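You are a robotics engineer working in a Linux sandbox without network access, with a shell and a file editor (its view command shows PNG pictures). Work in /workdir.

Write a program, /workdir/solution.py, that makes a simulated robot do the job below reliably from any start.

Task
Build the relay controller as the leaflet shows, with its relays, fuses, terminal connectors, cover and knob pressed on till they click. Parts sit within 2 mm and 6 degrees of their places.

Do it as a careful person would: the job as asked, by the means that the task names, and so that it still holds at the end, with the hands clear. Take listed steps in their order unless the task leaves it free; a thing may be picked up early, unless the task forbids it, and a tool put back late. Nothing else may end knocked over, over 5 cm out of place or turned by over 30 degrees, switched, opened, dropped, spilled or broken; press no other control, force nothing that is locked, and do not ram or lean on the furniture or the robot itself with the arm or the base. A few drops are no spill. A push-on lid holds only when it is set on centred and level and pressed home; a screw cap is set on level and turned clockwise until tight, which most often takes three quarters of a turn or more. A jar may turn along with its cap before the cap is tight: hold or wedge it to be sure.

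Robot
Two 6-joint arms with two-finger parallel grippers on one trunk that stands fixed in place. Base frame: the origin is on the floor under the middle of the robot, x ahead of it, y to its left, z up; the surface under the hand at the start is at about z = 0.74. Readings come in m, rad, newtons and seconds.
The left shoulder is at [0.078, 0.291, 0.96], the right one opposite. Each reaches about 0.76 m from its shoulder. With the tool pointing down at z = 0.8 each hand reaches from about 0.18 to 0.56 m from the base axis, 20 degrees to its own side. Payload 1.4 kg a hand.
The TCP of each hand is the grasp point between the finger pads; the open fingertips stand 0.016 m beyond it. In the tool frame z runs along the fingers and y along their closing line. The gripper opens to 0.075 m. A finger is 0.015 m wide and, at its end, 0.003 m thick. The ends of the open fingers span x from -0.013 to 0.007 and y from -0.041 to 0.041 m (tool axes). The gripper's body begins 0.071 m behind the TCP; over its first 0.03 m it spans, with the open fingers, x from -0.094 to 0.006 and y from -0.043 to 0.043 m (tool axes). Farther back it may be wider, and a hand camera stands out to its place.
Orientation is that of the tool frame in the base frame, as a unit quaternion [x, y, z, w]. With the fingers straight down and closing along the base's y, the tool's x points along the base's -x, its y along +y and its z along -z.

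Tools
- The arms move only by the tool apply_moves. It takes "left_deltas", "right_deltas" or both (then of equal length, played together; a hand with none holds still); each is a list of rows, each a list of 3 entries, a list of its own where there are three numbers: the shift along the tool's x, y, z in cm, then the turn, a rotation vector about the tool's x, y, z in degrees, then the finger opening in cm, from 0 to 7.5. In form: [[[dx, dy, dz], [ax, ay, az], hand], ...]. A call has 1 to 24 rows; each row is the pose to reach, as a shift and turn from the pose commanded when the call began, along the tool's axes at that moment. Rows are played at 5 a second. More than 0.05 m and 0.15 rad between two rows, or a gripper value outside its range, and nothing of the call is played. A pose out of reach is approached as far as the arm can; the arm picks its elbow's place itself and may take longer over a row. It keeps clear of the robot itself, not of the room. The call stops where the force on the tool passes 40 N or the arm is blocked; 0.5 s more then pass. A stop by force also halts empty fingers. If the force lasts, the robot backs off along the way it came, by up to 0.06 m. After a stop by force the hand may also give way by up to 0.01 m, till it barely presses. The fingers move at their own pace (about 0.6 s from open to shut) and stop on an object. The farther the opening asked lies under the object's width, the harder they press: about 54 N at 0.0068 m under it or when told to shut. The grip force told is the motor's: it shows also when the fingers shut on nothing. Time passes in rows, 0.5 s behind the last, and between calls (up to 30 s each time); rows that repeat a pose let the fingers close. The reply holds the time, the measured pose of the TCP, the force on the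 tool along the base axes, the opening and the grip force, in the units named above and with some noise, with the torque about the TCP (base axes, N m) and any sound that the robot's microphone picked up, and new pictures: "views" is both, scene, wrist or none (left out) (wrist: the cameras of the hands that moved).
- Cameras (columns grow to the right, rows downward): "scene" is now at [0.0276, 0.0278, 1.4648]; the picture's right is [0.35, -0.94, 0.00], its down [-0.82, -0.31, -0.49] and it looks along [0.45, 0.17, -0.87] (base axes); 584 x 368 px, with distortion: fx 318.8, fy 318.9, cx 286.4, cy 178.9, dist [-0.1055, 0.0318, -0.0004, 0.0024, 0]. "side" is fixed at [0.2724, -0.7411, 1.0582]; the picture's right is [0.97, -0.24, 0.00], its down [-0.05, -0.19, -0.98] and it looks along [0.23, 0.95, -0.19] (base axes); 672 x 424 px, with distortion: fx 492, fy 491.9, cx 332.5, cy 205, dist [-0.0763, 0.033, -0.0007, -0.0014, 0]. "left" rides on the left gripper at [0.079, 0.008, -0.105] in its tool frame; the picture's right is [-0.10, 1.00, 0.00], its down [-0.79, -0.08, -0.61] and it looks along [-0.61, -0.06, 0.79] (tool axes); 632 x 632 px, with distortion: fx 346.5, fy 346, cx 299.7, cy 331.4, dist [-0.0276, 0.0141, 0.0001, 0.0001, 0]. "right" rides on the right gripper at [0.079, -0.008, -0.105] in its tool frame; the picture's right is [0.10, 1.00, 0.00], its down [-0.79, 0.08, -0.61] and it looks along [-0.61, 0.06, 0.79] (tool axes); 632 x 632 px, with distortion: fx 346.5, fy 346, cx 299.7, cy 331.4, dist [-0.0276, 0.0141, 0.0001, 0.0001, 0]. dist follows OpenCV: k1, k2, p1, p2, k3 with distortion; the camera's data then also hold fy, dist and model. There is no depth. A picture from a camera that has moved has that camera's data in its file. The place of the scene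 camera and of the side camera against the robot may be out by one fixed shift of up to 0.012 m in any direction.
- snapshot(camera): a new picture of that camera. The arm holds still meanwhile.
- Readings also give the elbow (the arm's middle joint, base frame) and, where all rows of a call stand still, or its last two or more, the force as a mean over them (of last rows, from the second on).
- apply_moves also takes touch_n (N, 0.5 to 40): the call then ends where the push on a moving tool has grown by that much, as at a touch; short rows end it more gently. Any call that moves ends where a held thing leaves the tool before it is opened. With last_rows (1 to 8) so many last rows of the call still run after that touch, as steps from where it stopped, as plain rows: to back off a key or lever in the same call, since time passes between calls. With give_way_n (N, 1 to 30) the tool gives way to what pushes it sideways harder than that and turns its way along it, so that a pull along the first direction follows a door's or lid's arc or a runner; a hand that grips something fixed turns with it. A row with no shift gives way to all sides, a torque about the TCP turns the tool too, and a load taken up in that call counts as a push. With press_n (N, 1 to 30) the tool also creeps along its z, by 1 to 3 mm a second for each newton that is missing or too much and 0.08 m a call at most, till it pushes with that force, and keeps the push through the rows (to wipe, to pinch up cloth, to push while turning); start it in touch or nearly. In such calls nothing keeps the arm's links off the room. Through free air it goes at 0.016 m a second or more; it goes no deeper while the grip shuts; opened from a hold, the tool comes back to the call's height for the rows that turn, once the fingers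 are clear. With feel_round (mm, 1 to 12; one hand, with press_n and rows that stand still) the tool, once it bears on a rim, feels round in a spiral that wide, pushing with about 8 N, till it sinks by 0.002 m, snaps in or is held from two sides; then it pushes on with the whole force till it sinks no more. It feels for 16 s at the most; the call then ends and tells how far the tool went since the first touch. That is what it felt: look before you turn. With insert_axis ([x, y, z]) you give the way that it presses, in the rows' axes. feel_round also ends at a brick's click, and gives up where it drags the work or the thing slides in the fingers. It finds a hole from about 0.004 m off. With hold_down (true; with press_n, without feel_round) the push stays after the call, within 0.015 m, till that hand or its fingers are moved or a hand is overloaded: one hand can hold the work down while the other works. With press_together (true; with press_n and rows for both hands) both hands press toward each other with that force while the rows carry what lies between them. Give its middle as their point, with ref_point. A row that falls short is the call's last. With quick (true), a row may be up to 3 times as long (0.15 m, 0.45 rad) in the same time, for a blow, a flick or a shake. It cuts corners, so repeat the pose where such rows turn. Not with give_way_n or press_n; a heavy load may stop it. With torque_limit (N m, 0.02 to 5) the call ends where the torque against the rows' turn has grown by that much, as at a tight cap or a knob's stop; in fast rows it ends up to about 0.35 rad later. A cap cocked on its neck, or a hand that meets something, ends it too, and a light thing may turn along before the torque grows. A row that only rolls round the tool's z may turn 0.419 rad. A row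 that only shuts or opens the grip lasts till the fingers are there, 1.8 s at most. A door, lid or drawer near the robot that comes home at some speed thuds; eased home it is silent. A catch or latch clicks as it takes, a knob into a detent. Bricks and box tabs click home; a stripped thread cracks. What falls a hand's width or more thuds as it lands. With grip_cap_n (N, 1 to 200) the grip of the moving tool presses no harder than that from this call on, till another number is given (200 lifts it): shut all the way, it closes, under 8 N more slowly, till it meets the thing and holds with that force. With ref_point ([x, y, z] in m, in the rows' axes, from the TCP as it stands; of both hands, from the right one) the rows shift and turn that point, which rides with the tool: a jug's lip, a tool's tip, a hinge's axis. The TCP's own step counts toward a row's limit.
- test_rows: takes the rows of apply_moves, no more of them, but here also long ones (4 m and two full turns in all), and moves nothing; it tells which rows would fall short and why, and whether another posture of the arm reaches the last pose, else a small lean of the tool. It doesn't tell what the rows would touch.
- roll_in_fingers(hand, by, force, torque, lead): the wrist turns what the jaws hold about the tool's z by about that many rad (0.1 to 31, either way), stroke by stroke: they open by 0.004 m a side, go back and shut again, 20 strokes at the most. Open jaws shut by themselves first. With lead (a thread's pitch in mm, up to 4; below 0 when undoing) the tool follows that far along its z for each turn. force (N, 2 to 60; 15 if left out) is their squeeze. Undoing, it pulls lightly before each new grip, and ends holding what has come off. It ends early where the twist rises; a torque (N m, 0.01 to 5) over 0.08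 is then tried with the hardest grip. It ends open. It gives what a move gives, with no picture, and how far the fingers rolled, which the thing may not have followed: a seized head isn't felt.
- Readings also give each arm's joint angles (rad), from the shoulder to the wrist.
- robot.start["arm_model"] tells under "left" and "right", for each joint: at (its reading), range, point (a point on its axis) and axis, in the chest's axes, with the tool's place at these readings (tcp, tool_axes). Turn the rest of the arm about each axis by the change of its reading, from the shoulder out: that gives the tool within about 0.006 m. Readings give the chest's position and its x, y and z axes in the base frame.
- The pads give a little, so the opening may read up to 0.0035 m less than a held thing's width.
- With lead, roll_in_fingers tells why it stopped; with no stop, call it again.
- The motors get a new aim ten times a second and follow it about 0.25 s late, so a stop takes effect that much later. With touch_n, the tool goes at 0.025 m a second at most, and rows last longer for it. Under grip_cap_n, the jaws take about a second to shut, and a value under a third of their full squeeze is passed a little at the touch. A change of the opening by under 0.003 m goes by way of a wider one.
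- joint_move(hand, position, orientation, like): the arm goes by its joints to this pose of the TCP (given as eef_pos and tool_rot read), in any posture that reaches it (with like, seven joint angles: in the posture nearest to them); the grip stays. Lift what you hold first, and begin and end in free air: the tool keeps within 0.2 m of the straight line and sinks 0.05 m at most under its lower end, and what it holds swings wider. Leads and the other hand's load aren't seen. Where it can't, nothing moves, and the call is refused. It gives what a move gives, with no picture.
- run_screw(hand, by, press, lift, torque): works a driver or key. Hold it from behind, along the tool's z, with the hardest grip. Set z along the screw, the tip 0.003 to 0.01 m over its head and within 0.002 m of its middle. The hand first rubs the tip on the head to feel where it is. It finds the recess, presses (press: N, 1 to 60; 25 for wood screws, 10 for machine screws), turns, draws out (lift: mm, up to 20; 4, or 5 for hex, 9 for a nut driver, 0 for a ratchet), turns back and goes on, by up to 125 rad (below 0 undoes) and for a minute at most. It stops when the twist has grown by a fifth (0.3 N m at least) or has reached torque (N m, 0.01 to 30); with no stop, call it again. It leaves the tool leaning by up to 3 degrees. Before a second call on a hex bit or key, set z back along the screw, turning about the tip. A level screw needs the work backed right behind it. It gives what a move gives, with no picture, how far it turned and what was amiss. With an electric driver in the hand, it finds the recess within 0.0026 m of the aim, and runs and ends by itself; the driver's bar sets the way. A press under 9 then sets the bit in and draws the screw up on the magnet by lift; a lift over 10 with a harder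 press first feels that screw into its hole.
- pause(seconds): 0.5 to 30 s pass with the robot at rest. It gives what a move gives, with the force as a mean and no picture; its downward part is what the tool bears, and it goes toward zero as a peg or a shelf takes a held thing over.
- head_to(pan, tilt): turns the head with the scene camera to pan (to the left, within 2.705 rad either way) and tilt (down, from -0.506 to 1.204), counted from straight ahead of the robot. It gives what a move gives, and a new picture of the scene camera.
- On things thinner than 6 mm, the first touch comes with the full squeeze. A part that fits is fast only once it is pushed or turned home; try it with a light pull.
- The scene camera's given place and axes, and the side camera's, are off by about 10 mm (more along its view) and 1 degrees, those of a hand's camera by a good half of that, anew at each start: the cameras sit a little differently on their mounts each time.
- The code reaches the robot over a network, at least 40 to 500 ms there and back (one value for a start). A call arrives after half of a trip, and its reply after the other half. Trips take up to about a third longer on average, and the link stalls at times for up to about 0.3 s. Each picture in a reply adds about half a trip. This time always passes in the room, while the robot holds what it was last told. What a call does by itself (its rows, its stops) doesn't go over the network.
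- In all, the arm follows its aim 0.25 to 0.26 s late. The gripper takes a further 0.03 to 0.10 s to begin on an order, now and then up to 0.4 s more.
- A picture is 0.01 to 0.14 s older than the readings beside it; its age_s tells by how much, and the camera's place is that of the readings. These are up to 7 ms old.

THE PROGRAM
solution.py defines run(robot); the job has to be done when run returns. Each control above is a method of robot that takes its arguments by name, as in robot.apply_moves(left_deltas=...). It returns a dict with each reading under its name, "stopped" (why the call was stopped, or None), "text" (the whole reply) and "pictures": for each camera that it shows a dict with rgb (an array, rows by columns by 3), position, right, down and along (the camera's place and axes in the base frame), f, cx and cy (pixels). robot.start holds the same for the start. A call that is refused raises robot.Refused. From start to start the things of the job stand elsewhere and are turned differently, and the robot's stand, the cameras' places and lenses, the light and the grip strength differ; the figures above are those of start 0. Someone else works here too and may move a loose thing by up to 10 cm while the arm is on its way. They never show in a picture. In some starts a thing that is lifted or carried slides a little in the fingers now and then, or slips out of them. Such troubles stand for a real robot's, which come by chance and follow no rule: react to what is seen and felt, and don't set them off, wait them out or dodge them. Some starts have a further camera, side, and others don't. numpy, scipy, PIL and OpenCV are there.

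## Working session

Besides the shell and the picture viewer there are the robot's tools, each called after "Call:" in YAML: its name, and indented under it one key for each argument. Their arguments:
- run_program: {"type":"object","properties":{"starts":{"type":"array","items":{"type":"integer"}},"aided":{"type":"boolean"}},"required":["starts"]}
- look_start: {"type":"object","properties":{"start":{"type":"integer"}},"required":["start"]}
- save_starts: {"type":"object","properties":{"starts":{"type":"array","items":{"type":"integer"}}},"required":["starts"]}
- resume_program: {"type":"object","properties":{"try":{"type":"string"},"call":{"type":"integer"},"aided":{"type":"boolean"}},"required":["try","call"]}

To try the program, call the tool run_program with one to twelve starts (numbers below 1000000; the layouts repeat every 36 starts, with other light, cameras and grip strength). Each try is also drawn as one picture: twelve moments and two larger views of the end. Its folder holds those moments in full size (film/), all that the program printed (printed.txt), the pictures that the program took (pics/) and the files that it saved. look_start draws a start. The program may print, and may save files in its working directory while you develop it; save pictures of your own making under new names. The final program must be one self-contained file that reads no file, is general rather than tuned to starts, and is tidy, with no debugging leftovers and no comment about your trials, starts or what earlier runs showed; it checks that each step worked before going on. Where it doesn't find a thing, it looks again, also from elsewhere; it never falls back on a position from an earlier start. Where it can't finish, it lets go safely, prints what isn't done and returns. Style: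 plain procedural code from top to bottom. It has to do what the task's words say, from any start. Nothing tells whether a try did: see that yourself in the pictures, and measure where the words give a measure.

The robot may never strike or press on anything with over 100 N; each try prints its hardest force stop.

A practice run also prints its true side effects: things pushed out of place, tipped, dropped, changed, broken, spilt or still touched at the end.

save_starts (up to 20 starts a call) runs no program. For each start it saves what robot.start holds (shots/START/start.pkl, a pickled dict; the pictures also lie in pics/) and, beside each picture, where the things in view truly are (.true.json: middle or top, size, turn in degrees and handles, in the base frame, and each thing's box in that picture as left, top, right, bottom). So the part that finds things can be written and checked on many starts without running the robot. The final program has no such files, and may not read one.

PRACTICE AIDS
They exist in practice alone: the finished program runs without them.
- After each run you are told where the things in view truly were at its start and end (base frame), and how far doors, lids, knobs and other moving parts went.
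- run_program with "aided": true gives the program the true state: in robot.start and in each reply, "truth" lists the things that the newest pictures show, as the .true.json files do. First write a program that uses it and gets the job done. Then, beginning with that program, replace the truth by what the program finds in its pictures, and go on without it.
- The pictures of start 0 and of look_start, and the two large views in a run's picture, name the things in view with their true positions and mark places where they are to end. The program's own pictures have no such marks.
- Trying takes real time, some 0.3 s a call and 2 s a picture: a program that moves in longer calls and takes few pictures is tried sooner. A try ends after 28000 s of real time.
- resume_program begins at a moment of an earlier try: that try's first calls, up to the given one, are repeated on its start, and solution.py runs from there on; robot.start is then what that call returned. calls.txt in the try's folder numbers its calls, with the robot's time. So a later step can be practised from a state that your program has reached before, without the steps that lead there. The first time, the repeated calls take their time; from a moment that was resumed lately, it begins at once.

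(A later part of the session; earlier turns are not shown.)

```bash
cd /workdir; cat src/e_calib.py; cat dev/wrap.py; cat tools/lg.py; cat tools/ov.py; ls runs | tail -30
```

```text
# ---------------------------------------------------------------- finding large things

def lying_flat(kind, x, y, yaw):
    return shift(x, y, TABLE_Z - SHAPES[kind]["low"][2]) @ turn(Z, yaw)


def levelled(kind, pose):
    return lying_flat(kind, *pose[:2, 3], heading(pose[:2, 0]))


def best_fit(view, shape, trials, loose, apart=10, keep=3):
    """A large thing's best fit from among trial poses."""
    firmness, results = slack(trials[0], UP, 30, 15, *((15, 3) if loose else (4, 1))), []
    for trial in by_colours(view, shape, trials, apart, keep):
        rough = blend(view, shape, trial, firmness, view["screens"], (7, 3.5) if view["hand"] else (3, 1.5))
        results.append(fit(view, shape, rough, firmness, view["screens"], (6, 4, 2.5, 2) if view["hand"] else (3, 2, 2)))
        if results[-1]["share"] > 0.7:
            break
    return max(results, key=lambda result: result["share"])


def sight(view, thing, reach, loose=False):
    """Finds a large thing within reach of where it was."""
    x, y, yaw = lattice(spread(reach, 7), spread(reach, 7), spread(min(reach / 3, 42), 7)).T
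    return best_fit(view, thing["shape"], thing["pose"] @ shift(x, y, 0) @ turn(Z, yaw), loose)


def yellow_end(view, pose):
    """Above zero where the housing's yellow mark shows as a pose has it, below zero where it shows at the other end."""
    marks = carry(pose @ turn(Z, np.array([0, 180])), lattice([-87, -85], np.arange(-48, -33, 2), [16]))
    pixels = project(view, marks)
    yellow = (sample(view["tint"], pixels)[..., 1] > 0.45).mean(1) - 0.4
    return (yellow * within(view, pixels).all(1)) @ (1, -1)


# ---------------------------------------------------------------- calibrating the arms and cameras

def solve_calibration(sightings):
    """Joint offsets, camera mounts and landmark places that agree best with all sightings."""
    marks = list({id(s["thing"]): s["thing"] for s in sightings}.values())
    which = [[mark is s["thing"] for mark in marks].index(True) for s in sightings]
    noise = np.diag(np.array([1, 1, 1, 0.25, 0.25, 0.25]) ** 2)
    scales = [np.linalg.cholesky(inv(inv(s["weight"] + 1e-4 * np.eye(6)) + noise * (1 if s["hand"] else 16))).T for s in sightings]
    fingers = {hand: np.linalg.cholesky(arms[hand]["finger weight"] + 1e-6 * np.eye(6)).T for hand in SIDE}

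    def unpack(v):
        offsets = {hand: v[12 * i:12 * i + 6] for i, hand in enumerate(SIDE)}
        eyes = {hand: arms[hand]["stated eye"] @ twist(v[12 * i + 6:12 * i + 12]) for i, hand in enumerate(SIDE)}
        return offsets, eyes, twist(v[24:30]), [lying_flat(mark["kind"], *place) for mark, place in zip(marks, v[30:].reshape(-1, 3))]

    def misfits(v):
        offsets, eyes, head, places = unpack(v)
        errors = []
        for s, index, scale in zip(sightings, which, scales):
            camera = forward(s["hand"], s["stated"] + offsets[s["hand"]]) @ eyes[s["hand"]] if s["hand"] else s["stated"] @ head
            error = scale @ untwist(inv(camera @ s["seen"]) @ places[index])
            errors.append(error / (1 + error @ error / 12) ** 0.4)
        for i, hand in enumerate(SIDE):
            errors += [offsets[hand] / (1, 1.5, 1.5, 2, 2, 3), v[12 * i + 6:12 * i + 12] / (6, 6, 8, 0.4, 0.4, 0.4),
                       fingers[hand] @ untwist(arms[hand]["finger eye"] @ inv(eyes[hand]))]
        return np.concatenate(errors + [v[24:30] / (10, 10, 15, 1, 1, 1)])

    first = [np.r_[arms[hand]["offset"], untwist(inv(arms[hand]["stated eye"]) @ arms[hand]["eye"])] for hand in SIDE]
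    first += [untwist(link["head"])] + [np.r_[mark["pose"][:2, 3], heading(mark["pose"][:2, 0])] for mark in marks]
    result = least_squares(misfits, np.concatenate(first), max_nfev=12, x_scale="jac")
    offsets, eyes, link["head"], places = unpack(result.x)
    for hand in SIDE:
        arms[hand].update(offset=offsets[hand], eye=eyes[hand])
    for mark, place in zip(marks, places):
        mark["pose"] = place
    return norm(result.fun[:6 * len(sightings)].reshape(-1, 6), axis=1)


def sighting(view, thing, result):
    return dict(hand=view["hand"], stated=view["stated"], seen=inv(view["pose"]) @ result["pose"], weight=result["weight"], thing=thing)
"""Development wrapper: logs what dev/main.py does, keeps fits for overlays and states for resuming."""
import os
os.environ['OMP_NUM_THREADS']=os.environ['OPENBLAS_NUM_THREADS']='1'
import sys,pickle,time,traceback,copy
sys.path[:0]=['/workdir/dev','/workdir/tools']
import numpy as np,cv2
cv2.setNumThreads(1)
import main as M
from main import *
np.set_printoptions(precision=1,suppress=True,linewidth=200)
S=dict(n=0,depth=0,log=None,fits=None,shapes={},truth=None,views=0)
def log(*a):
    S['log'].write(f"{S['n']:4d} {link['reply']['clock'] if 'reply' in link else 0:6.1f} "+'  '*S['depth']+' '.join(map(str,a))+'\n');S['log'].flush()
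def P(T):
    T=np.asarray(T);r=rest_of(T);k=[i for i in range(6) if np.allclose(RESTS[i],r)][0]
    return f"({T[0,3]:.1f},{T[1,3]:.1f},{T[2,3]:.1f} y{heading((T@inv(r))[:2,0]):.1f}"+(f" rest{k}" if k else '')+(f" t{slant(T[2,:3],r[2,:3]):.1f}" if slant(T[2,:3],r[2,:3])>.05 else '')+")"
def name(shape):
    for k,s in SHAPES.items():
        if s is shape: return k
    return 'unit' if len(shape['solids'])>20 else f"shape{len(shape['solids'])}"
def short(v):
        if 'kind' in v and 'pose' in v: return f"<{v['kind']} {P(v['pose'])}>"
        if 'image' in v: return f"view{v.get('n')}"
        if 'solids' in v: return name(v)
        if 'share' in v: return f"share {v['share']:.2f} "+(P(v['pose']) if 'pose' in v else '')
        if 'grip' in v and 'target' in v: return f"[{v['hand']} w{v['width']} grip{untwist(inv(DOWN)@v['grip'])[3:]}@{v['grip'][:3,3]} ->{P(v['target'])} cost {v['cost']:.0f} goal {v['goal']} margins {v['margins']}]"
        return 'dict'
    if isinstance(v,np.ndarray):
        return P(v) if v.shape==(4,4) else str(v) if v.size<=12 else f'array{v.shape}'
    if isinstance(v,(list,tuple)): return '['+' '.join(short(x) for x in v)+']' if len(v)<7 else f'list{len(v)}'
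    if isinstance(v,float): return f'{v:.2f}'
    return str(v)
class Proxy:
    def __init__(s,r): s._r=r;s.start=r.start;s.Refused=r.Refused
    def __getattr__(s,k):
        f=getattr(s._r,k)
        def call(**kw):
            S['n']+=1
            try: r=f(**kw)
            except s.Refused as e: log('REFUSED',k,e);raise
            h=[x[:-7] for x in kw if x.endswith('_deltas')]
            odd={a:b for a,b in r.items() if b and (a in('stopped','heard') or 'reach' in a)}
            if h:
                F=np.array(r[h[0]+'_force'])
                S['calls'].write(f"{S['n']} {r['clock']:.1f} {h[0]} rows {len(kw[h[0]+'_deltas'])} F{F} gap {r[h[0]+'_finger_gap']*1000:.1f} pos {np.array(r[h[0]+'_eef_pos'])*1000} {odd or ''}\n");S['calls'].flush()
            if odd: log('!!',odd,np.array(r[h[0]+'_force']) if h else '')
            if r.get('truth') and r.get('pictures'): S['truth']=r['truth']
            return r
        return call
def traced(n,enter=False,args=True,extra=None):
    f=getattr(M,n)
    def g(*a,**k):
        t=time.process_time();txt=' '.join(short(x) for x in a) if args is True else ' '.join(short(a[i]) for i in args if i<len(a))
        if enter: log(n,txt);S['depth']+=1
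        try: r=f(*a,**k)
        finally: S['depth']-=enter
        dt=time.process_time()-t
        log(('=' if enter else n+' '+txt+' ->'),short(r),extra(r,*a) if extra else '',f'[{dt:.1f}s]' if dt>1.5 and not enter else '')
        return r
    setattr(M,n,g)
def keep(tag,view,shape,pose,share):
    if id(shape) not in S['shapes']: S['shapes'][id(shape)]=shape;pickle.dump(('shape',id(shape),shape),S['fits'])
    pickle.dump(('fit',view['n'],tag,id(shape),pose,share),S['fits']);S['fits'].flush()
def numbered(n):
    f=getattr(M,n)
    def g(*a):
        v=f(*a);v['n']=S['n']
        pickle.dump(('view',S['n'],{k:x for k,x in v.items() if k not in('image','tint','labels','screens')},opening(v['hand']) if v['hand'] else 0,S['truth']),S['fits']);S['fits'].flush();S['truth']=None
        return v
    setattr(M,n,g)
def kept(n,shape_at=1):
    f=getattr(M,n)
    def g(*a,**k):
        S['inside']=S.get('inside',0)+1
        try: r=f(*a,**k)
        finally: S['inside']-=1
        b=r[0] if isinstance(r,list) else r;sh=a[shape_at];sh=SHAPES[sh] if isinstance(sh,str) else sh
        if not S['inside']:
            keep(n,a[0],sh,b['pose'],b['share'])
            log(' ',n,f"view{a[0]['n']}",name(sh),short(b),untwist(inv(a[2])@b['pose']) if n in('fit','refit') else [f"{x['merit']:.2f}" for x in r[:3]] if isinstance(r,list) else '')
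        return r
    setattr(M,n,g)
def checkpoint(n):
    f=getattr(M,n)
    def g(*a):
        pickle.dump((arms,things,{k:v for k,v in link.items() if k not in('robot','reply')},S['done'],{id(s):k for k,s in SHAPES.items()},[id(t['shape']) for t in things]),open(f"state{S['n']}.pkl",'wb'))
        log('CHECKPOINT',S['n']);r=f(*a);S['done']+=n=='mount'
        return r
    setattr(M,n,g)
def setup():
    S.update(log=open('log.txt','w'),calls=open('moves.txt','w'),fits=open('fits.pkl','wb'),done=0)
    numbered('look');numbered('overview')
    for n in('fit','refit','best_fit','identify'): kept(n)
    for n,a in TRACE_ENTER.items():
        if hasattr(M,n): traced(n,True,a)
    for n,a in TRACE.items():
        if hasattr(M,n): traced(n,False,a)
    traced('solve_calibration',False,(),lambda r,*a:f"{np.sort(r)[-3:]} "+' '.join(f"{h} {arms[h]['offset']} {untwist(inv(arms[h]['stated eye'])@arms[h]['eye'])}" for h in SIDE)+f" head {untwist(link['head'])}")
    traced('notice',False,(0,),lambda r,*a:'| '+', '.join(f"{t['kind'][:8]}{'' if t.get('sure',1) else '?'}({middle_of(t)[0]:.0f},{middle_of(t)[1]:.0f})" for t in things) if not a[0]['hand'] else '')
    checkpoint('mount');checkpoint('place_housing')
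TRACE_ENTER=dict(make_sure=(),get_ready=(),approach=(),press=(),hover=(),place_housing=(),mount=(0,),locate=True,inspect=True,take=(0,),put=True,insert=(0,),engage=(0,),push_home=(0,),clear_away=(0,),set_aside_load=True,withdraw=())
TRACE=dict(plan=(0,),held_misfit=(),seated_lift=(),lost=True,let_go=(),find_fingers=True,yellow_end=(),best_sites=())
def run(robot,resume=None,then=None):
    setup();robot=Proxy(robot)
    if resume:
        folder,n=resume;S['n']=n;a,t,l,done,names,ids=pickle.load(open(f'/workdir/runs/{folder}/state{n}.pkl','rb'))
        for x,i in zip(t,ids):
            if i in names: x['shape']=SHAPES[names[i]]
        def begin(robot):
            arms.update(a);things[:]=t;link.update(l,robot=robot,reply=robot.pause(seconds=0.5))
        M.begin=begin;M.get_ready=lambda:None;S['done']=done
        if done or resume_placed(folder,n):
            M.place_housing=lambda:known('housing')[0];M.STEPS[:]=[[x for s in M.STEPS for x in s][done:]]
    try:
        if then: M.begin(robot);then(robot)
        else: M.run(robot)
    except Exception: log(traceback.format_exc());print(traceback.format_exc()[-700:])
    log('END cpu',round(time.process_time()));print('calls',S['n'],'clock',link['reply']['clock'],'cpu',round(time.process_time()))
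def resume_placed(folder,n):
    L=open(f'/workdir/runs/{folder}/log.txt').read().split('\n');i=max(k for k,l in enumerate(L) if l.endswith(f'CHECKPOINT {n}'));return 'mount' in L[i+1]
"""lg.py RUN [from [to]] [-v]: compact log"""
import sys,re,glob
a=[x for x in sys.argv[1:] if x[0]!='-'];v='-v' in sys.argv
lo=int(a[1]) if len(a)>1 else 0;hi=int(a[2]) if len(a)>2 else 10**9
out=[];cur='';last=None
for l in open(sorted(glob.glob(f'/workdir/runs/{a[0]}*'))[0]+'/log.txt'):
    m=re.match(r'\s*(\d+)\s+([\d.]+)\s+(.*)',l)
    if not m: cur+='\n'+l.rstrip();continue
    n,t,s=int(m[1]),float(m[2]),m[3].strip()
    if not lo<=n<=hi: continue
    w=s.split()
    if v: out.append(f'{n} '+s.replace('share ','')[:190]);continue
    if w[0] in('mount','place_housing','withdraw'): out.append(cur);cur=f'#{n} {t:.0f}s {s}:'
    elif w[0]=='plan':
        m=re.search(r'-> \[(\w)\w+ w(\d+).*?->\((.*?)\) cost (\d+) goal (\w+)',s);cur+=f' [{m[1]}{m[2]} c{m[4]}'+('' if m[5]!='None' else ' via '+re.sub(r'\.\d','',m[3]))+']' if m else ' [NOPLAN]'
    elif w[0] in('take','put','approach','engage','press'): cur+=f' {w[0][:3].upper()}{n}'
    elif w[0] in('clear_away','set_aside_load','push_home','lost','REFUSED'): cur+=' '+s[:44].upper()+f'@{n}'
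    elif w[0]=='refit': cur+=' '+re.search(r'share 0?(\S+)',s)[1]
    elif w[0]=='identify': cur+=' i'+w[2][0]+re.search(r'share 0?(\S+)',s)[1]
    elif w[0]=='held_misfit':
        x=re.findall(r'-?\d+\.?\d*',s);cur+=f'({float(x[0]):.1f},{float(x[1]):.1f},{float(x[3]):.0f}°,z{float(x[4]):.1f})' if x else '(None)'
    elif w[0]=='seated_lift': cur+=' lift='+w[2]
    elif w[0]=='!!': cur+=' '+re.sub(r"[{}']|heard: ",'',s[3:]).replace('  ',' ').replace('[ ','[')[:90].upper()
    elif s.startswith('= False'): cur+=f' ✗{n}'
    elif w[0] in('END','Traceback','NOTE'): cur+=' '+s
out.append(cur);print('\n'.join(out))
"""ov.py RUN view[:full] ... : overlays of the fits made in those views -> v.png"""
import sys,glob,pickle,json; sys.path[:0]=['/workdir/dev','/workdir/tools']
from main import *
import main as M
def folder(r): return sorted(glob.glob(f'/workdir/runs/{r}*'))[0]
def load(r):
    f=open(folder(r)+'/fits.pkl','rb');views={};shapes={};fits={}
    while True:
        try: x=pickle.load(f)
        except Exception: break
        if x[0]=='shape': shapes[x[1]]=x[2]
        elif x[0]=='view': views[x[1]]=x[2:]
        else: fits.setdefault(x[1],[]).append((x[2],shapes[x[3]],x[4],x[5]))
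    return views,fits
def picture(r,views,n):
    v=dict(views[n][0]);cam=v['hand'] or 'scene'
    fs=[f for f in sorted(glob.glob(folder(r)+f'/pics/*_{cam}.png'))]
    ns=[k for k in views if (views[k][0]['hand'] or 'scene')==cam]
    off=OFF.setdefault((r,cam),1 if fs[0].split('/')[-1].startswith('000') else 0)
    path=fs[ns.index(n)+off];rgb=cv2.imread(path)[:,:,::-1].copy()
    v['image']=balanced(rgb);v['tint']=tint(v['image']);v['labels']=sort_colours(v['tint']);v['rgb']=rgb
    v['screens']=[(shape_of(finger_solids(views[n][1])+[PALM]),v['tool'])] if v['hand'] else []
    return v
OFF={}
def draw(view,bodies,s=2,box=None,pad=25,others=()):
    im=np.clip(view['image'],0,255).astype(np.uint8)[:,:,::-1]
    if box is None:
        uv=project(view,carry(bodies[0][1],bodies[0][0]['corners']));box=np.r_[np.clip(uv.min(0)-pad,0,view['size']-20),np.clip(uv.max(0)+pad,20,view['size'])].astype(int)
    s=s or 560/max(box[2]-box[0],box[3]-box[1])
    lo=np.array(box[:2]);im=cv2.resize(im[box[1]:box[3],box[0]:box[2]],None,fx=s,fy=s,interpolation=cv2.INTER_CUBIC)
    for i,(sh,T) in enumerate(bodies):
        for p in expected_edges(view,sh,T,[b for b in bodies if b[0] is not sh]+list(others))[1]:
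            cv2.circle(im,tuple((((p-lo+.5)*s-.5)*8).astype(int)),6,[(0,255,255),(255,0,255),(255,255,0)][i%3],-1,cv2.LINE_AA,3)
    return im
def sheet(ims,n,size):
    o=[]
    for im in ims:
        k=min(size[0]/im.shape[1],size[1]/im.shape[0]);a=cv2.resize(im,None,fx=k,fy=k,interpolation=cv2.INTER_AREA)[:size[1],:size[0]]
        b=np.zeros((size[1],size[0],3),np.uint8);b[:a.shape[0],:a.shape[1]]=a;o.append(b)
    while len(o)%n: o=o+[np.zeros_like(o[0])]
    return np.vstack([np.hstack(o[i:i+n]) for i in range(0,len(o),n)])
if __name__=='__main__':
    ims=[];cache={}
    for a in sys.argv[1:]:
        if '_' in a or a[0]=='r': r=a.lstrip('r');views,fits=cache.setdefault(r,load(r));continue
        n=min(k for k in views if k>=int(a.split(':')[0]));opt=a.split(':')[1] if ':' in a else '';v=picture(r,views,n);F=fits.get(n,[])
        B=[] if 'n' in opt else [(f[1],f[2]) for f in F]
        small=sorted(F,key=lambda f:np.ptp(f[1]['corners']))
        if 'f' in opt or not F: box=np.r_[0,0,v['size']]
        else:
            f=small[-1] if 'b' in opt else small[0];uv=project(v,carry(f[2],f[1]['corners']));pad=20 if 'b' in opt else 45
            box=np.r_[np.clip(uv.min(0)-pad,0,v['size']-20),np.clip(uv.max(0)+pad,20,v['size'])].astype(int)
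        im=draw(v,B,0,box,others=v['screens'])
        if v['hand']: im=im[::-1,::-1].copy()
        cv2.putText(im,f"{n} "+' '.join(f'{f[3]:.2f}' for f in F),(4,16),0,.55,(255,255,255),1,cv2.LINE_AA);ims.append(im)
    n=min(len(ims),3 if len(ims)!=4 else 2);cv2.imwrite('/workdir/v.png',sheet(ims,n,(560,560) if len(ims)<5 else (460,460)))
030_start24
031_start108
031_start112
031_start115
031_start118
031_start127
031_start137
031_start139
031_start142
032_start144
032_start148
032_start151
032_start154
032_start163
032_start171
032_start175
032_start178
033_start148
034_start148
035_start148
036_start180
036_start182
036_start184
036_start195
036_start196
036_start199
036_start201
036_start207
036_start213
036_start214
```

```bash
cd /workdir; export OMP_NUM_THREADS=1; for s in 180 182 184; do echo "== $s"; python tools/lg.py 036_start$s; done
```

```text
== 180

#42 109s place_housing: [l10 c121 via 427,514,740 y0] TAK46 .31 .33 ✗54 [l10 c135 via 427,514,740 y0] TAK57 .70 PUT66 .76 [l33 c36] TAK78 .74 PUT86 .71 [l33 c34] TAK100 .75 PUT108 .80
#121 292s mount board: [l34 c36] TAK123 .79 APP131 .76 .79 ENG137 .83(-0.5,0.7,-0°,z14.5) .74(0.5,-0.8,0°,z17.7) .83(0.2,-0.1,-0°,z17.9) .87(-0.3,-2.7,0°,z7.4) .88(0.4,-2.7,-0°,z7.2) .79(0.4,-2.9,-0°,z7.3) .74(-0.4,0.2,-0°,z1.6) PRE169 .87(-0.2,0.1,-0°,z0.4) .85 lift=-0.03
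#176 404s mount relay: ir.96 iy.98 [l29 c36] TAK179 .76 APP187 .87 .86 .88 ENG193 .88(-0.6,-0.0,-0°,z6.0) .88(-0.3,-0.0,-0°,z3.8) PRE205 HEARD: SNAP [1.  0.2 18. ] .89 lift=-0.57
#211 482s mount relay: ir.92 ig.46 ir.98 ig.83 [l29 c40] TAK214 .81 APP222 .89 .88 .85 ENG229 .84(-1.9,-0.2,-0°,z6.0) .84(0.6,0.0,-0°,z4.6) PRE241 HEARD: SNAP [2.  2.8 17.5] .84 lift=0.92
#247 566s mount relay: ir.84 ik.78 [l29 c42] TAK250 .80 APP259 .64 .80 .79 ENG264 .82(-2.2,0.2,-0°,z6.0) .77(0.3,0.0,-0°,z4.9) PRE275 HEARD: SNAP [0.1 0.3 17.5] .75 lift=0.58
#281 642s mount relay: ir.88 [r14 c72 via 343,82,740 y-120] TAK285 .78 PUT296 .64 ir.68 ig.78 [l29 c37] TAK309 .81 APP317 .79 .77 .73 ENG324 .78(-1.6,-1.3,-0°,z6.0) .79(-1.3,-0.5,-0°,z5.8) .80(-0.6,-0.0,-0°,z5.8) .75(0.5,0.0,0°,z4.7) PRE344 HEARD: SNAP [0.5 -0.1 17.6] .73 lift=0.59
#350 813s mount yellow fuse: iy.89 [l29 c80] TAK354 .67 APP362 .75 .79 .75 ENG368 .77(-4.2,1.5,-0°,z8.0) .79(0.2,-2.1,1°,z7.7) .75(0.3,0.3,-0°,z5.5) PRE384 HEARD: SNAP [0.6 2.5 17.9] .77 lift=0.38
#390 902s mount red fuse: ir.97 [l29 c70] TAK394 .72 APP402 .75 .83 .84 ENG408 .73(-4.6,-0.9,-0°,z8.0) .75(-0.1,-0.4,-0°,z5.8) PRE422 .75(-0.1,-0.2,-0°,z2.5) .81 lift=1.81 PUSH_HOME LEFT@430 .81 HEARD: SNAP [1.1 1.2 22.6] .83 lift=1.02
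#443 1021s mount green connector: ig.76 [l14 c39] TAK446 .81 APP454 .39 .85 .80 ENG461 .79(-1.9,1.7,-0°,z4.7) HEARD: SNAP [1.1 0.8 6.7] .79 lift=0.08
#477 1095s mount green connector: ig.95 [l14 c38] TAK480 .81 APP488 .39 .78 .79 ENG494 .75(-2.8,-0.8,-0°,z5.2) HEARD: SNAP [-0.5 -0.4 7.1] .81 lift=-0.27
#509 1168s mount green connector: ig.92 [l14 c36] TAK513 .69 APP521 .77 .84 .72 ENG527 .78(-2.0,-0.7,-0°,z4.1) HEARD: SNAP [0.6 -0.2 7.6] .74 lift=0.32
#543 1245s mount grey connector: ig.50 [l14 c37] TAK546 .69 APP554 .50 .77 .78 ENG561 .74(-2.0,-1.6,-0°,z5.4) HEARD: SNAP [0.8 -0.1 7.1] .79 lift=1.10
#576 1322s mount orange connector: io.84 [r14 c81 via 355,166,740 y60] TAK582 .59 PUT591 .47 io.88 [l14 c35] TAK609 .72 APP617 .44 .86 .82 ENG622 .81(0.4,0.2,-0°,z1.2) PRE631 HEARD: SNAP [-0.8 0.8 16. ] .83 lift=0.62
#637 1467s mount cover: [l54 c116 via 415,286,740 y120] TAK641 .93 PUT650 .74 [l54 c36] TAK662 .84 APP670 .79 .78 .90 ENG676 .76(-0.4,-0.2,-0°,z16.0) .78(-0.1,-0.2,-0°,z2.2) PRE688 HEARD: SNAP [2.2 2.2 18. ] .81 lift=0.80
#694 1591s mount knob: ik.85 [l22 c76 via 415,346,740 y90] TAK697 .66 PUT705 .40 ik.71 [l22 c36] TAK719 .64 APP727 .44 .75 .75 ENG734 .76(-2.8,1.5,-0°,z11.7) HEARD: SNAP [0.4 -0.9 3.9] .79 lift=-0.09
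#747 1709s withdraw: END cpu 70
== 182

#41 103s place_housing: CLEAR_AWAY <GREEN CONNECTOR (347.0,74.9,740.@43 ig.80 ig.54 [l23 c33] TAK45 .77 PUT53 .81 [l33 c34] TAK65 .69 PUT73 .76
#85 192s mount board: [l34 c35] TAK87 .79 APP95 .67 .72 ENG100 .75(1.3,1.0,-0°,z15.6) .71(1.2,-1.6,-0°,z17.4) .64(-0.9,2.3,0°,z18.5) .72(-1.1,3.0,0°,z13.4) .87(-0.3,-0.3,-0°,z1.9) PRE121 .77(-0.4,-0.2,-0°,z0.1) .79 lift=0.57
#128 265s mount relay: ir.98 [l14 c69 via 295,466,740 y-120] TAK131 .84 PUT139 .68 ir.96 [l29 c33] TAK152 .82 APP160 .54 .73 .77 ENG165 .77(2.5,-1.8,-0°,z6.0) .80(1.0,0.2,0°,z5.3) .81(0.8,0.1,0°,z4.9) PRE180 HEARD: SNAP [0.6 0.3 15.7] .78 lift=0.72
#186 376s mount relay: ir.93 [l29 c37] TAK189 .83 APP197 .68 .83 .84 ENG203 .88(0.7,2.9,-1°,z6.0) .88(0.5,2.4,-0°,z6.0) .86(1.1,0.1,-1°,z4.0) PRE219 HEARD: SNAP [-2.1 0.4 18.7] .85 lift=0.10
#225 448s mount relay: ir.93 ir.95 io.80 [r29 c80 via 391,-14,740 y30] TAK231 .59 PUT240 .73 ir.95 [l29 c36] TAK258 .83 APP266 .54 .78 .79 ENG272 .76(1.0,1.8,-0°,z6.0) .76(0.8,0.0,-0°,z4.9) PRE283 HEARD: SNAP [-0.4 1.1 16.7] .79 lift=0.17
#289 579s mount relay: ir.80 [r29 c87 via 391,-14,740 y60] TAK294 .52 PUT303 .72 ir.88 [l29 c37] TAK316 .80 APP324 .58 .77 .80 ENG330 .82(0.7,0.2,-0°,z6.0) .83(0.6,0.2,-0°,z4.2) PRE341 HEARD: SNAP [1.2 0.3 17.9] .81 lift=0.22
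#347 703s mount yellow fuse: iy.90 [r29 c86 via 407,-23,744 y150 rest1] TAK352 .72 PUT360 .59 iy.85 [l29 c51] TAK377 .73 APP385 .75 .73 .83 ENG390 .73(0.1,-0.9,-0°,z8.0) .73(0.1,0.2,0°,z6.1) PRE401 HEARD: SNAP [-2.1 0.7 18.8] .73 lift=2.28
#407 832s mount red fuse: ir.76 [r29 c93 via 407,-23,744 y150 rest1] TAK411 .74 PUT421 .72 ir.96 [l29 c52] TAK435 .69 APP443 .75 .75 .79 ENG448 .76(1.8,-0.4,-0°,z8.0) .77(0.1,-0.4,0°,z5.6) PRE459 .76(0.0,-0.4,0°,z2.8) .76 lift=2.96 PUSH_HOME LEFT@467 .68 HEARD: SNAP [0.2 -0.4 20.9] .66 lift=1.04
#480 986s mount green connector: ig.87 [l14 c36] TAK483 .72 APP491 .46 .71 .77 ENG496 .71(-0.9,0.6,-0°,z-1.8) PRE505 HEARD: SNAP [0.  1.3 13.2] .79 lift=0.62
#511 1042s mount green connector: ig.77 [l14 c35] TAK514 .81 APP522 .73 .71 .78 ENG527 HEARD: SNAP [-1.1 0.3 5. ] .78 lift=-0.17
#540 1098s mount green connector: ig.62 [l14 c36] TAK543 .75 APP551 .44 .74 .72 ENG557 .67(-0.2,0.6,-0°,z4.0) PRE564 HEARD: SNAP [-1.  0.6 12.9] .65 lift=1.17
#570 1154s mount grey connector: ig.75 [r33 c78 via 331,-2,740 y0] TAK574 .78 PUT586 .64 ig.88 [l33 c34] TAK600 .58 APP608 .60 .76 .76 ENG614 .74(0.2,-0.6,0°,z1.4) PRE623 HEARD: SNAP [0.5 -0.5 15.4] .77 lift=0.70
#629 1279s mount orange connector: io.91 [r13 c73 via 331,-2,740 y-30] TAK634 .72 PUT643 .74 io.71 [l13 c34] TAK657 .57 APP665 .52 .75 .76 ENG671 HEARD: SNAP [0. -0.2 4.2] .76 lift=-0.05
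#684 1399s mount cover: [l54 c39] TAK687 .84 APP695 .79 .79 .73 ENG700 .65(2.3,0.4,-0°,z16.8) .70(-0.8,1.0,0°,z17.9) .66(-0.4,-2.6,0°,z17.2) .68(-0.1,-0.0,-0°,z2.6) PRE720 HEARD: SNAP [1.2 -0.5 18.1] .71 lift=0.70
#726 1470s mount knob: ik.75 [l22 c42] TAK729 .61 APP738 .45 .83 .81 ENG744 HEARD: SNAP [0. -0.6 0.2] .78 lift=-0.07
#758 1530s withdraw: END cpu 72
== 184

#43 101s place_housing: CLEAR_AWAY <BOARD (376.2,420.7,741.6 Y-180.0@45 [l34 c42] TAK47 .60 PUT55 .50 [l33 c40] TAK69 .74 PUT78 STOPPED: STOPPED IN ROW 14 (LEFT HAND): THE HELD THING LEFT THE TOOL; THE COMMANDED POSE I LOST LEFT -> NONE@79 ✗79 [l33 c35] TAK81 .73 PUT89 .77
#101 213s mount board: [l34 c45] TAK104 .63 APP113 .50 .87 ENG118 .53(None) .67(-2.3,0.1,-0°,z13.1) .76(-2.2,0.3,-0°,z10.4) .74(-1.5,0.3,-0°,z10.2) .73(-1.3,-0.0,0°,z9.4) .70(-1.2,0.1,0°,z9.4) .84(-0.0,0.3,0°,z0.5) PRE146 .86(-0.1,0.3,-0°,z0.2) .68 lift=0.41
#153 295s mount relay: ir.97 [l29 c34] TAK156 .83 APP164 .60 .85 .80 ENG170 .84(1.2,1.8,-0°,z6.0) .84(0.8,-0.0,-1°,z5.4) .83(0.6,0.2,0°,z4.5) PRE185 HEARD: SNAP [1. -0.1 18.7] .80 lift=1.03
#191 359s mount relay: ir.98 [l29 c38] TAK194 .71 APP202 .69 .79 .79 ENG209 .79(-1.4,-0.3,-0°,z6.0) .70(1.0,0.1,-0°,z4.8) PRE220 HEARD: SNAP [1.3 -0.4 17.3] .70 lift=1.31
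#226 424s mount relay: ir.79 ig.68 [l32 c156 via 373,622,746 y0 rest2] TAK229 .56 PUT237 .19 ir.86 [l29 c85 via 535,430,740 y-90] TAK250 .77 PUT258 .75 ir.69 ik.82 [l29 c37] TAK275 .83 APP283 .66 .73 .68 ENG289 .67(-0.7,-1.3,-0°,z6.0) .64(-0.6,0.8,-0°,z5.9) .67(0.8,-0.2,-0°,z5.2) PRE305 HEARD: SNAP [-1.1 -1.1 18.1] .71 lift=1.31
#311 589s mount relay: ir.80 ir.70 [l14 c84 via 415,286,740 y30] TAK315 .57 PUT324 .37 ir.99 [l29 c36] TAK335 .83 APP343 .48 .70 .69 ENG349 .74(-1.7,-1.4,-0°,z6.0) .72(0.3,-0.1,-0°,z4.8) PRE361 HEARD: SNAP [-0.9 -1.2 18.1] .71 lift=1.13
#367 693s mount yellow fuse: iy.93 [l29 c52] TAK371 .59 APP382 .73 .75 .79 ENG388 .75(0.1,-1.1,0°,z8.0) .79(0.1,-0.3,0°,z6.6) PRE401 .76(0.0,-0.4,0°,z2.5) .77 lift=2.95 PUSH_HOME LEFT@409 .76 HEARD: SNAP [0.7 0.5 21.9] .78 lift=1.72
#422 799s mount red fuse: ir.75 [l29 c122 via 535,472,744 y-90 rest1] TAK426 .57 PUT434 .48 ir.95 [l29 c52] TAK447 .79 APP455 .75 .81 .83 ENG460 .78(-1.7,-1.3,0°,z8.0) .76(0.1,-0.6,-0°,z6.4) PRE471 HEARD: SNAP [-0.2 -1.9 17.8] .78 lift=2.22
#477 900s mount green connector: ig.89 [l14 c36] TAK480 .73 APP488 .77 .79 .68 ENG494 HEARD: SNAP [-1.2 -0.6 1.8] .67 lift=0.12
#508 957s mount green connector: ig.84 [r23 c112 via 391,106,740 y-30] TAK513 .77 PUT522 .76 ig.87 [l23 c34] TAK537 .00 .00 ✗543 ig.45 ✗546 io.65 ig.82 [l23 c36] TAK548 .73 APP556 .65 .75 .74 ENG563 .71(-1.6,1.2,-0°,z5.8) HEARD: SNAP [0.9 0. 7.1] .72 lift=0.09
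#577 1097s mount green connector: ig.78 [r23 c73 via 343,10,740 y60] TAK581 .73 PUT590 .81 ig.37 ig.64 [l14 c33] TAK604 .63 APP612 .81 .80 .65 ENG618 HEARD: SNAP [-0.5 0.6 2.6] .65 lift=0.68
#631 1208s mount grey connector: ig.63 [l33 c35] TAK634 .78 APP642 .80 .77 .74 ENG648 .67(-1.1,-0.8,-0°,z5.5) HEARD: SNAP [-0.4 -0.9 5.2] .69 lift=0.85
#663 1264s mount orange connector: io.59 [l14 c39] TAK666 .75 APP674 .58 .73 .72 ENG680 .71(-1.6,-0.1,-0°,z-1.2) PRE690 HEARD: SNAP [-0.4 -0.1 13.9] .69 lift=2.42
#696 1319s mount cover: [l54 c36] TAK699 .85 APP707 .77 .80 .81 ENG713 .78(-0.1,1.7,-0°,z14.9) .79(-0.2,-2.4,1°,z17.4) .80(0.3,-1.5,-0°,z18.3) .73(0.4,-0.9,-1°,z5.1) HEARD: SNAP [0.2 0.3 6. ] .79 lift=0.53
#739 1388s mount knob: ik.77 [l22 c79 via 403,214,740 y60] TAK743 .66 PUT752 .52 ik.72 [l22 c35] TAK765 .64 APP773 .34 .71 .63 ENG778 .66(0.0,0.1,-0°,z0.7) PRE788 HEARD: SNAP [-1. -1.7 14.5] .63 lift=-0.10
#794 1485s withdraw: END cpu 78
```

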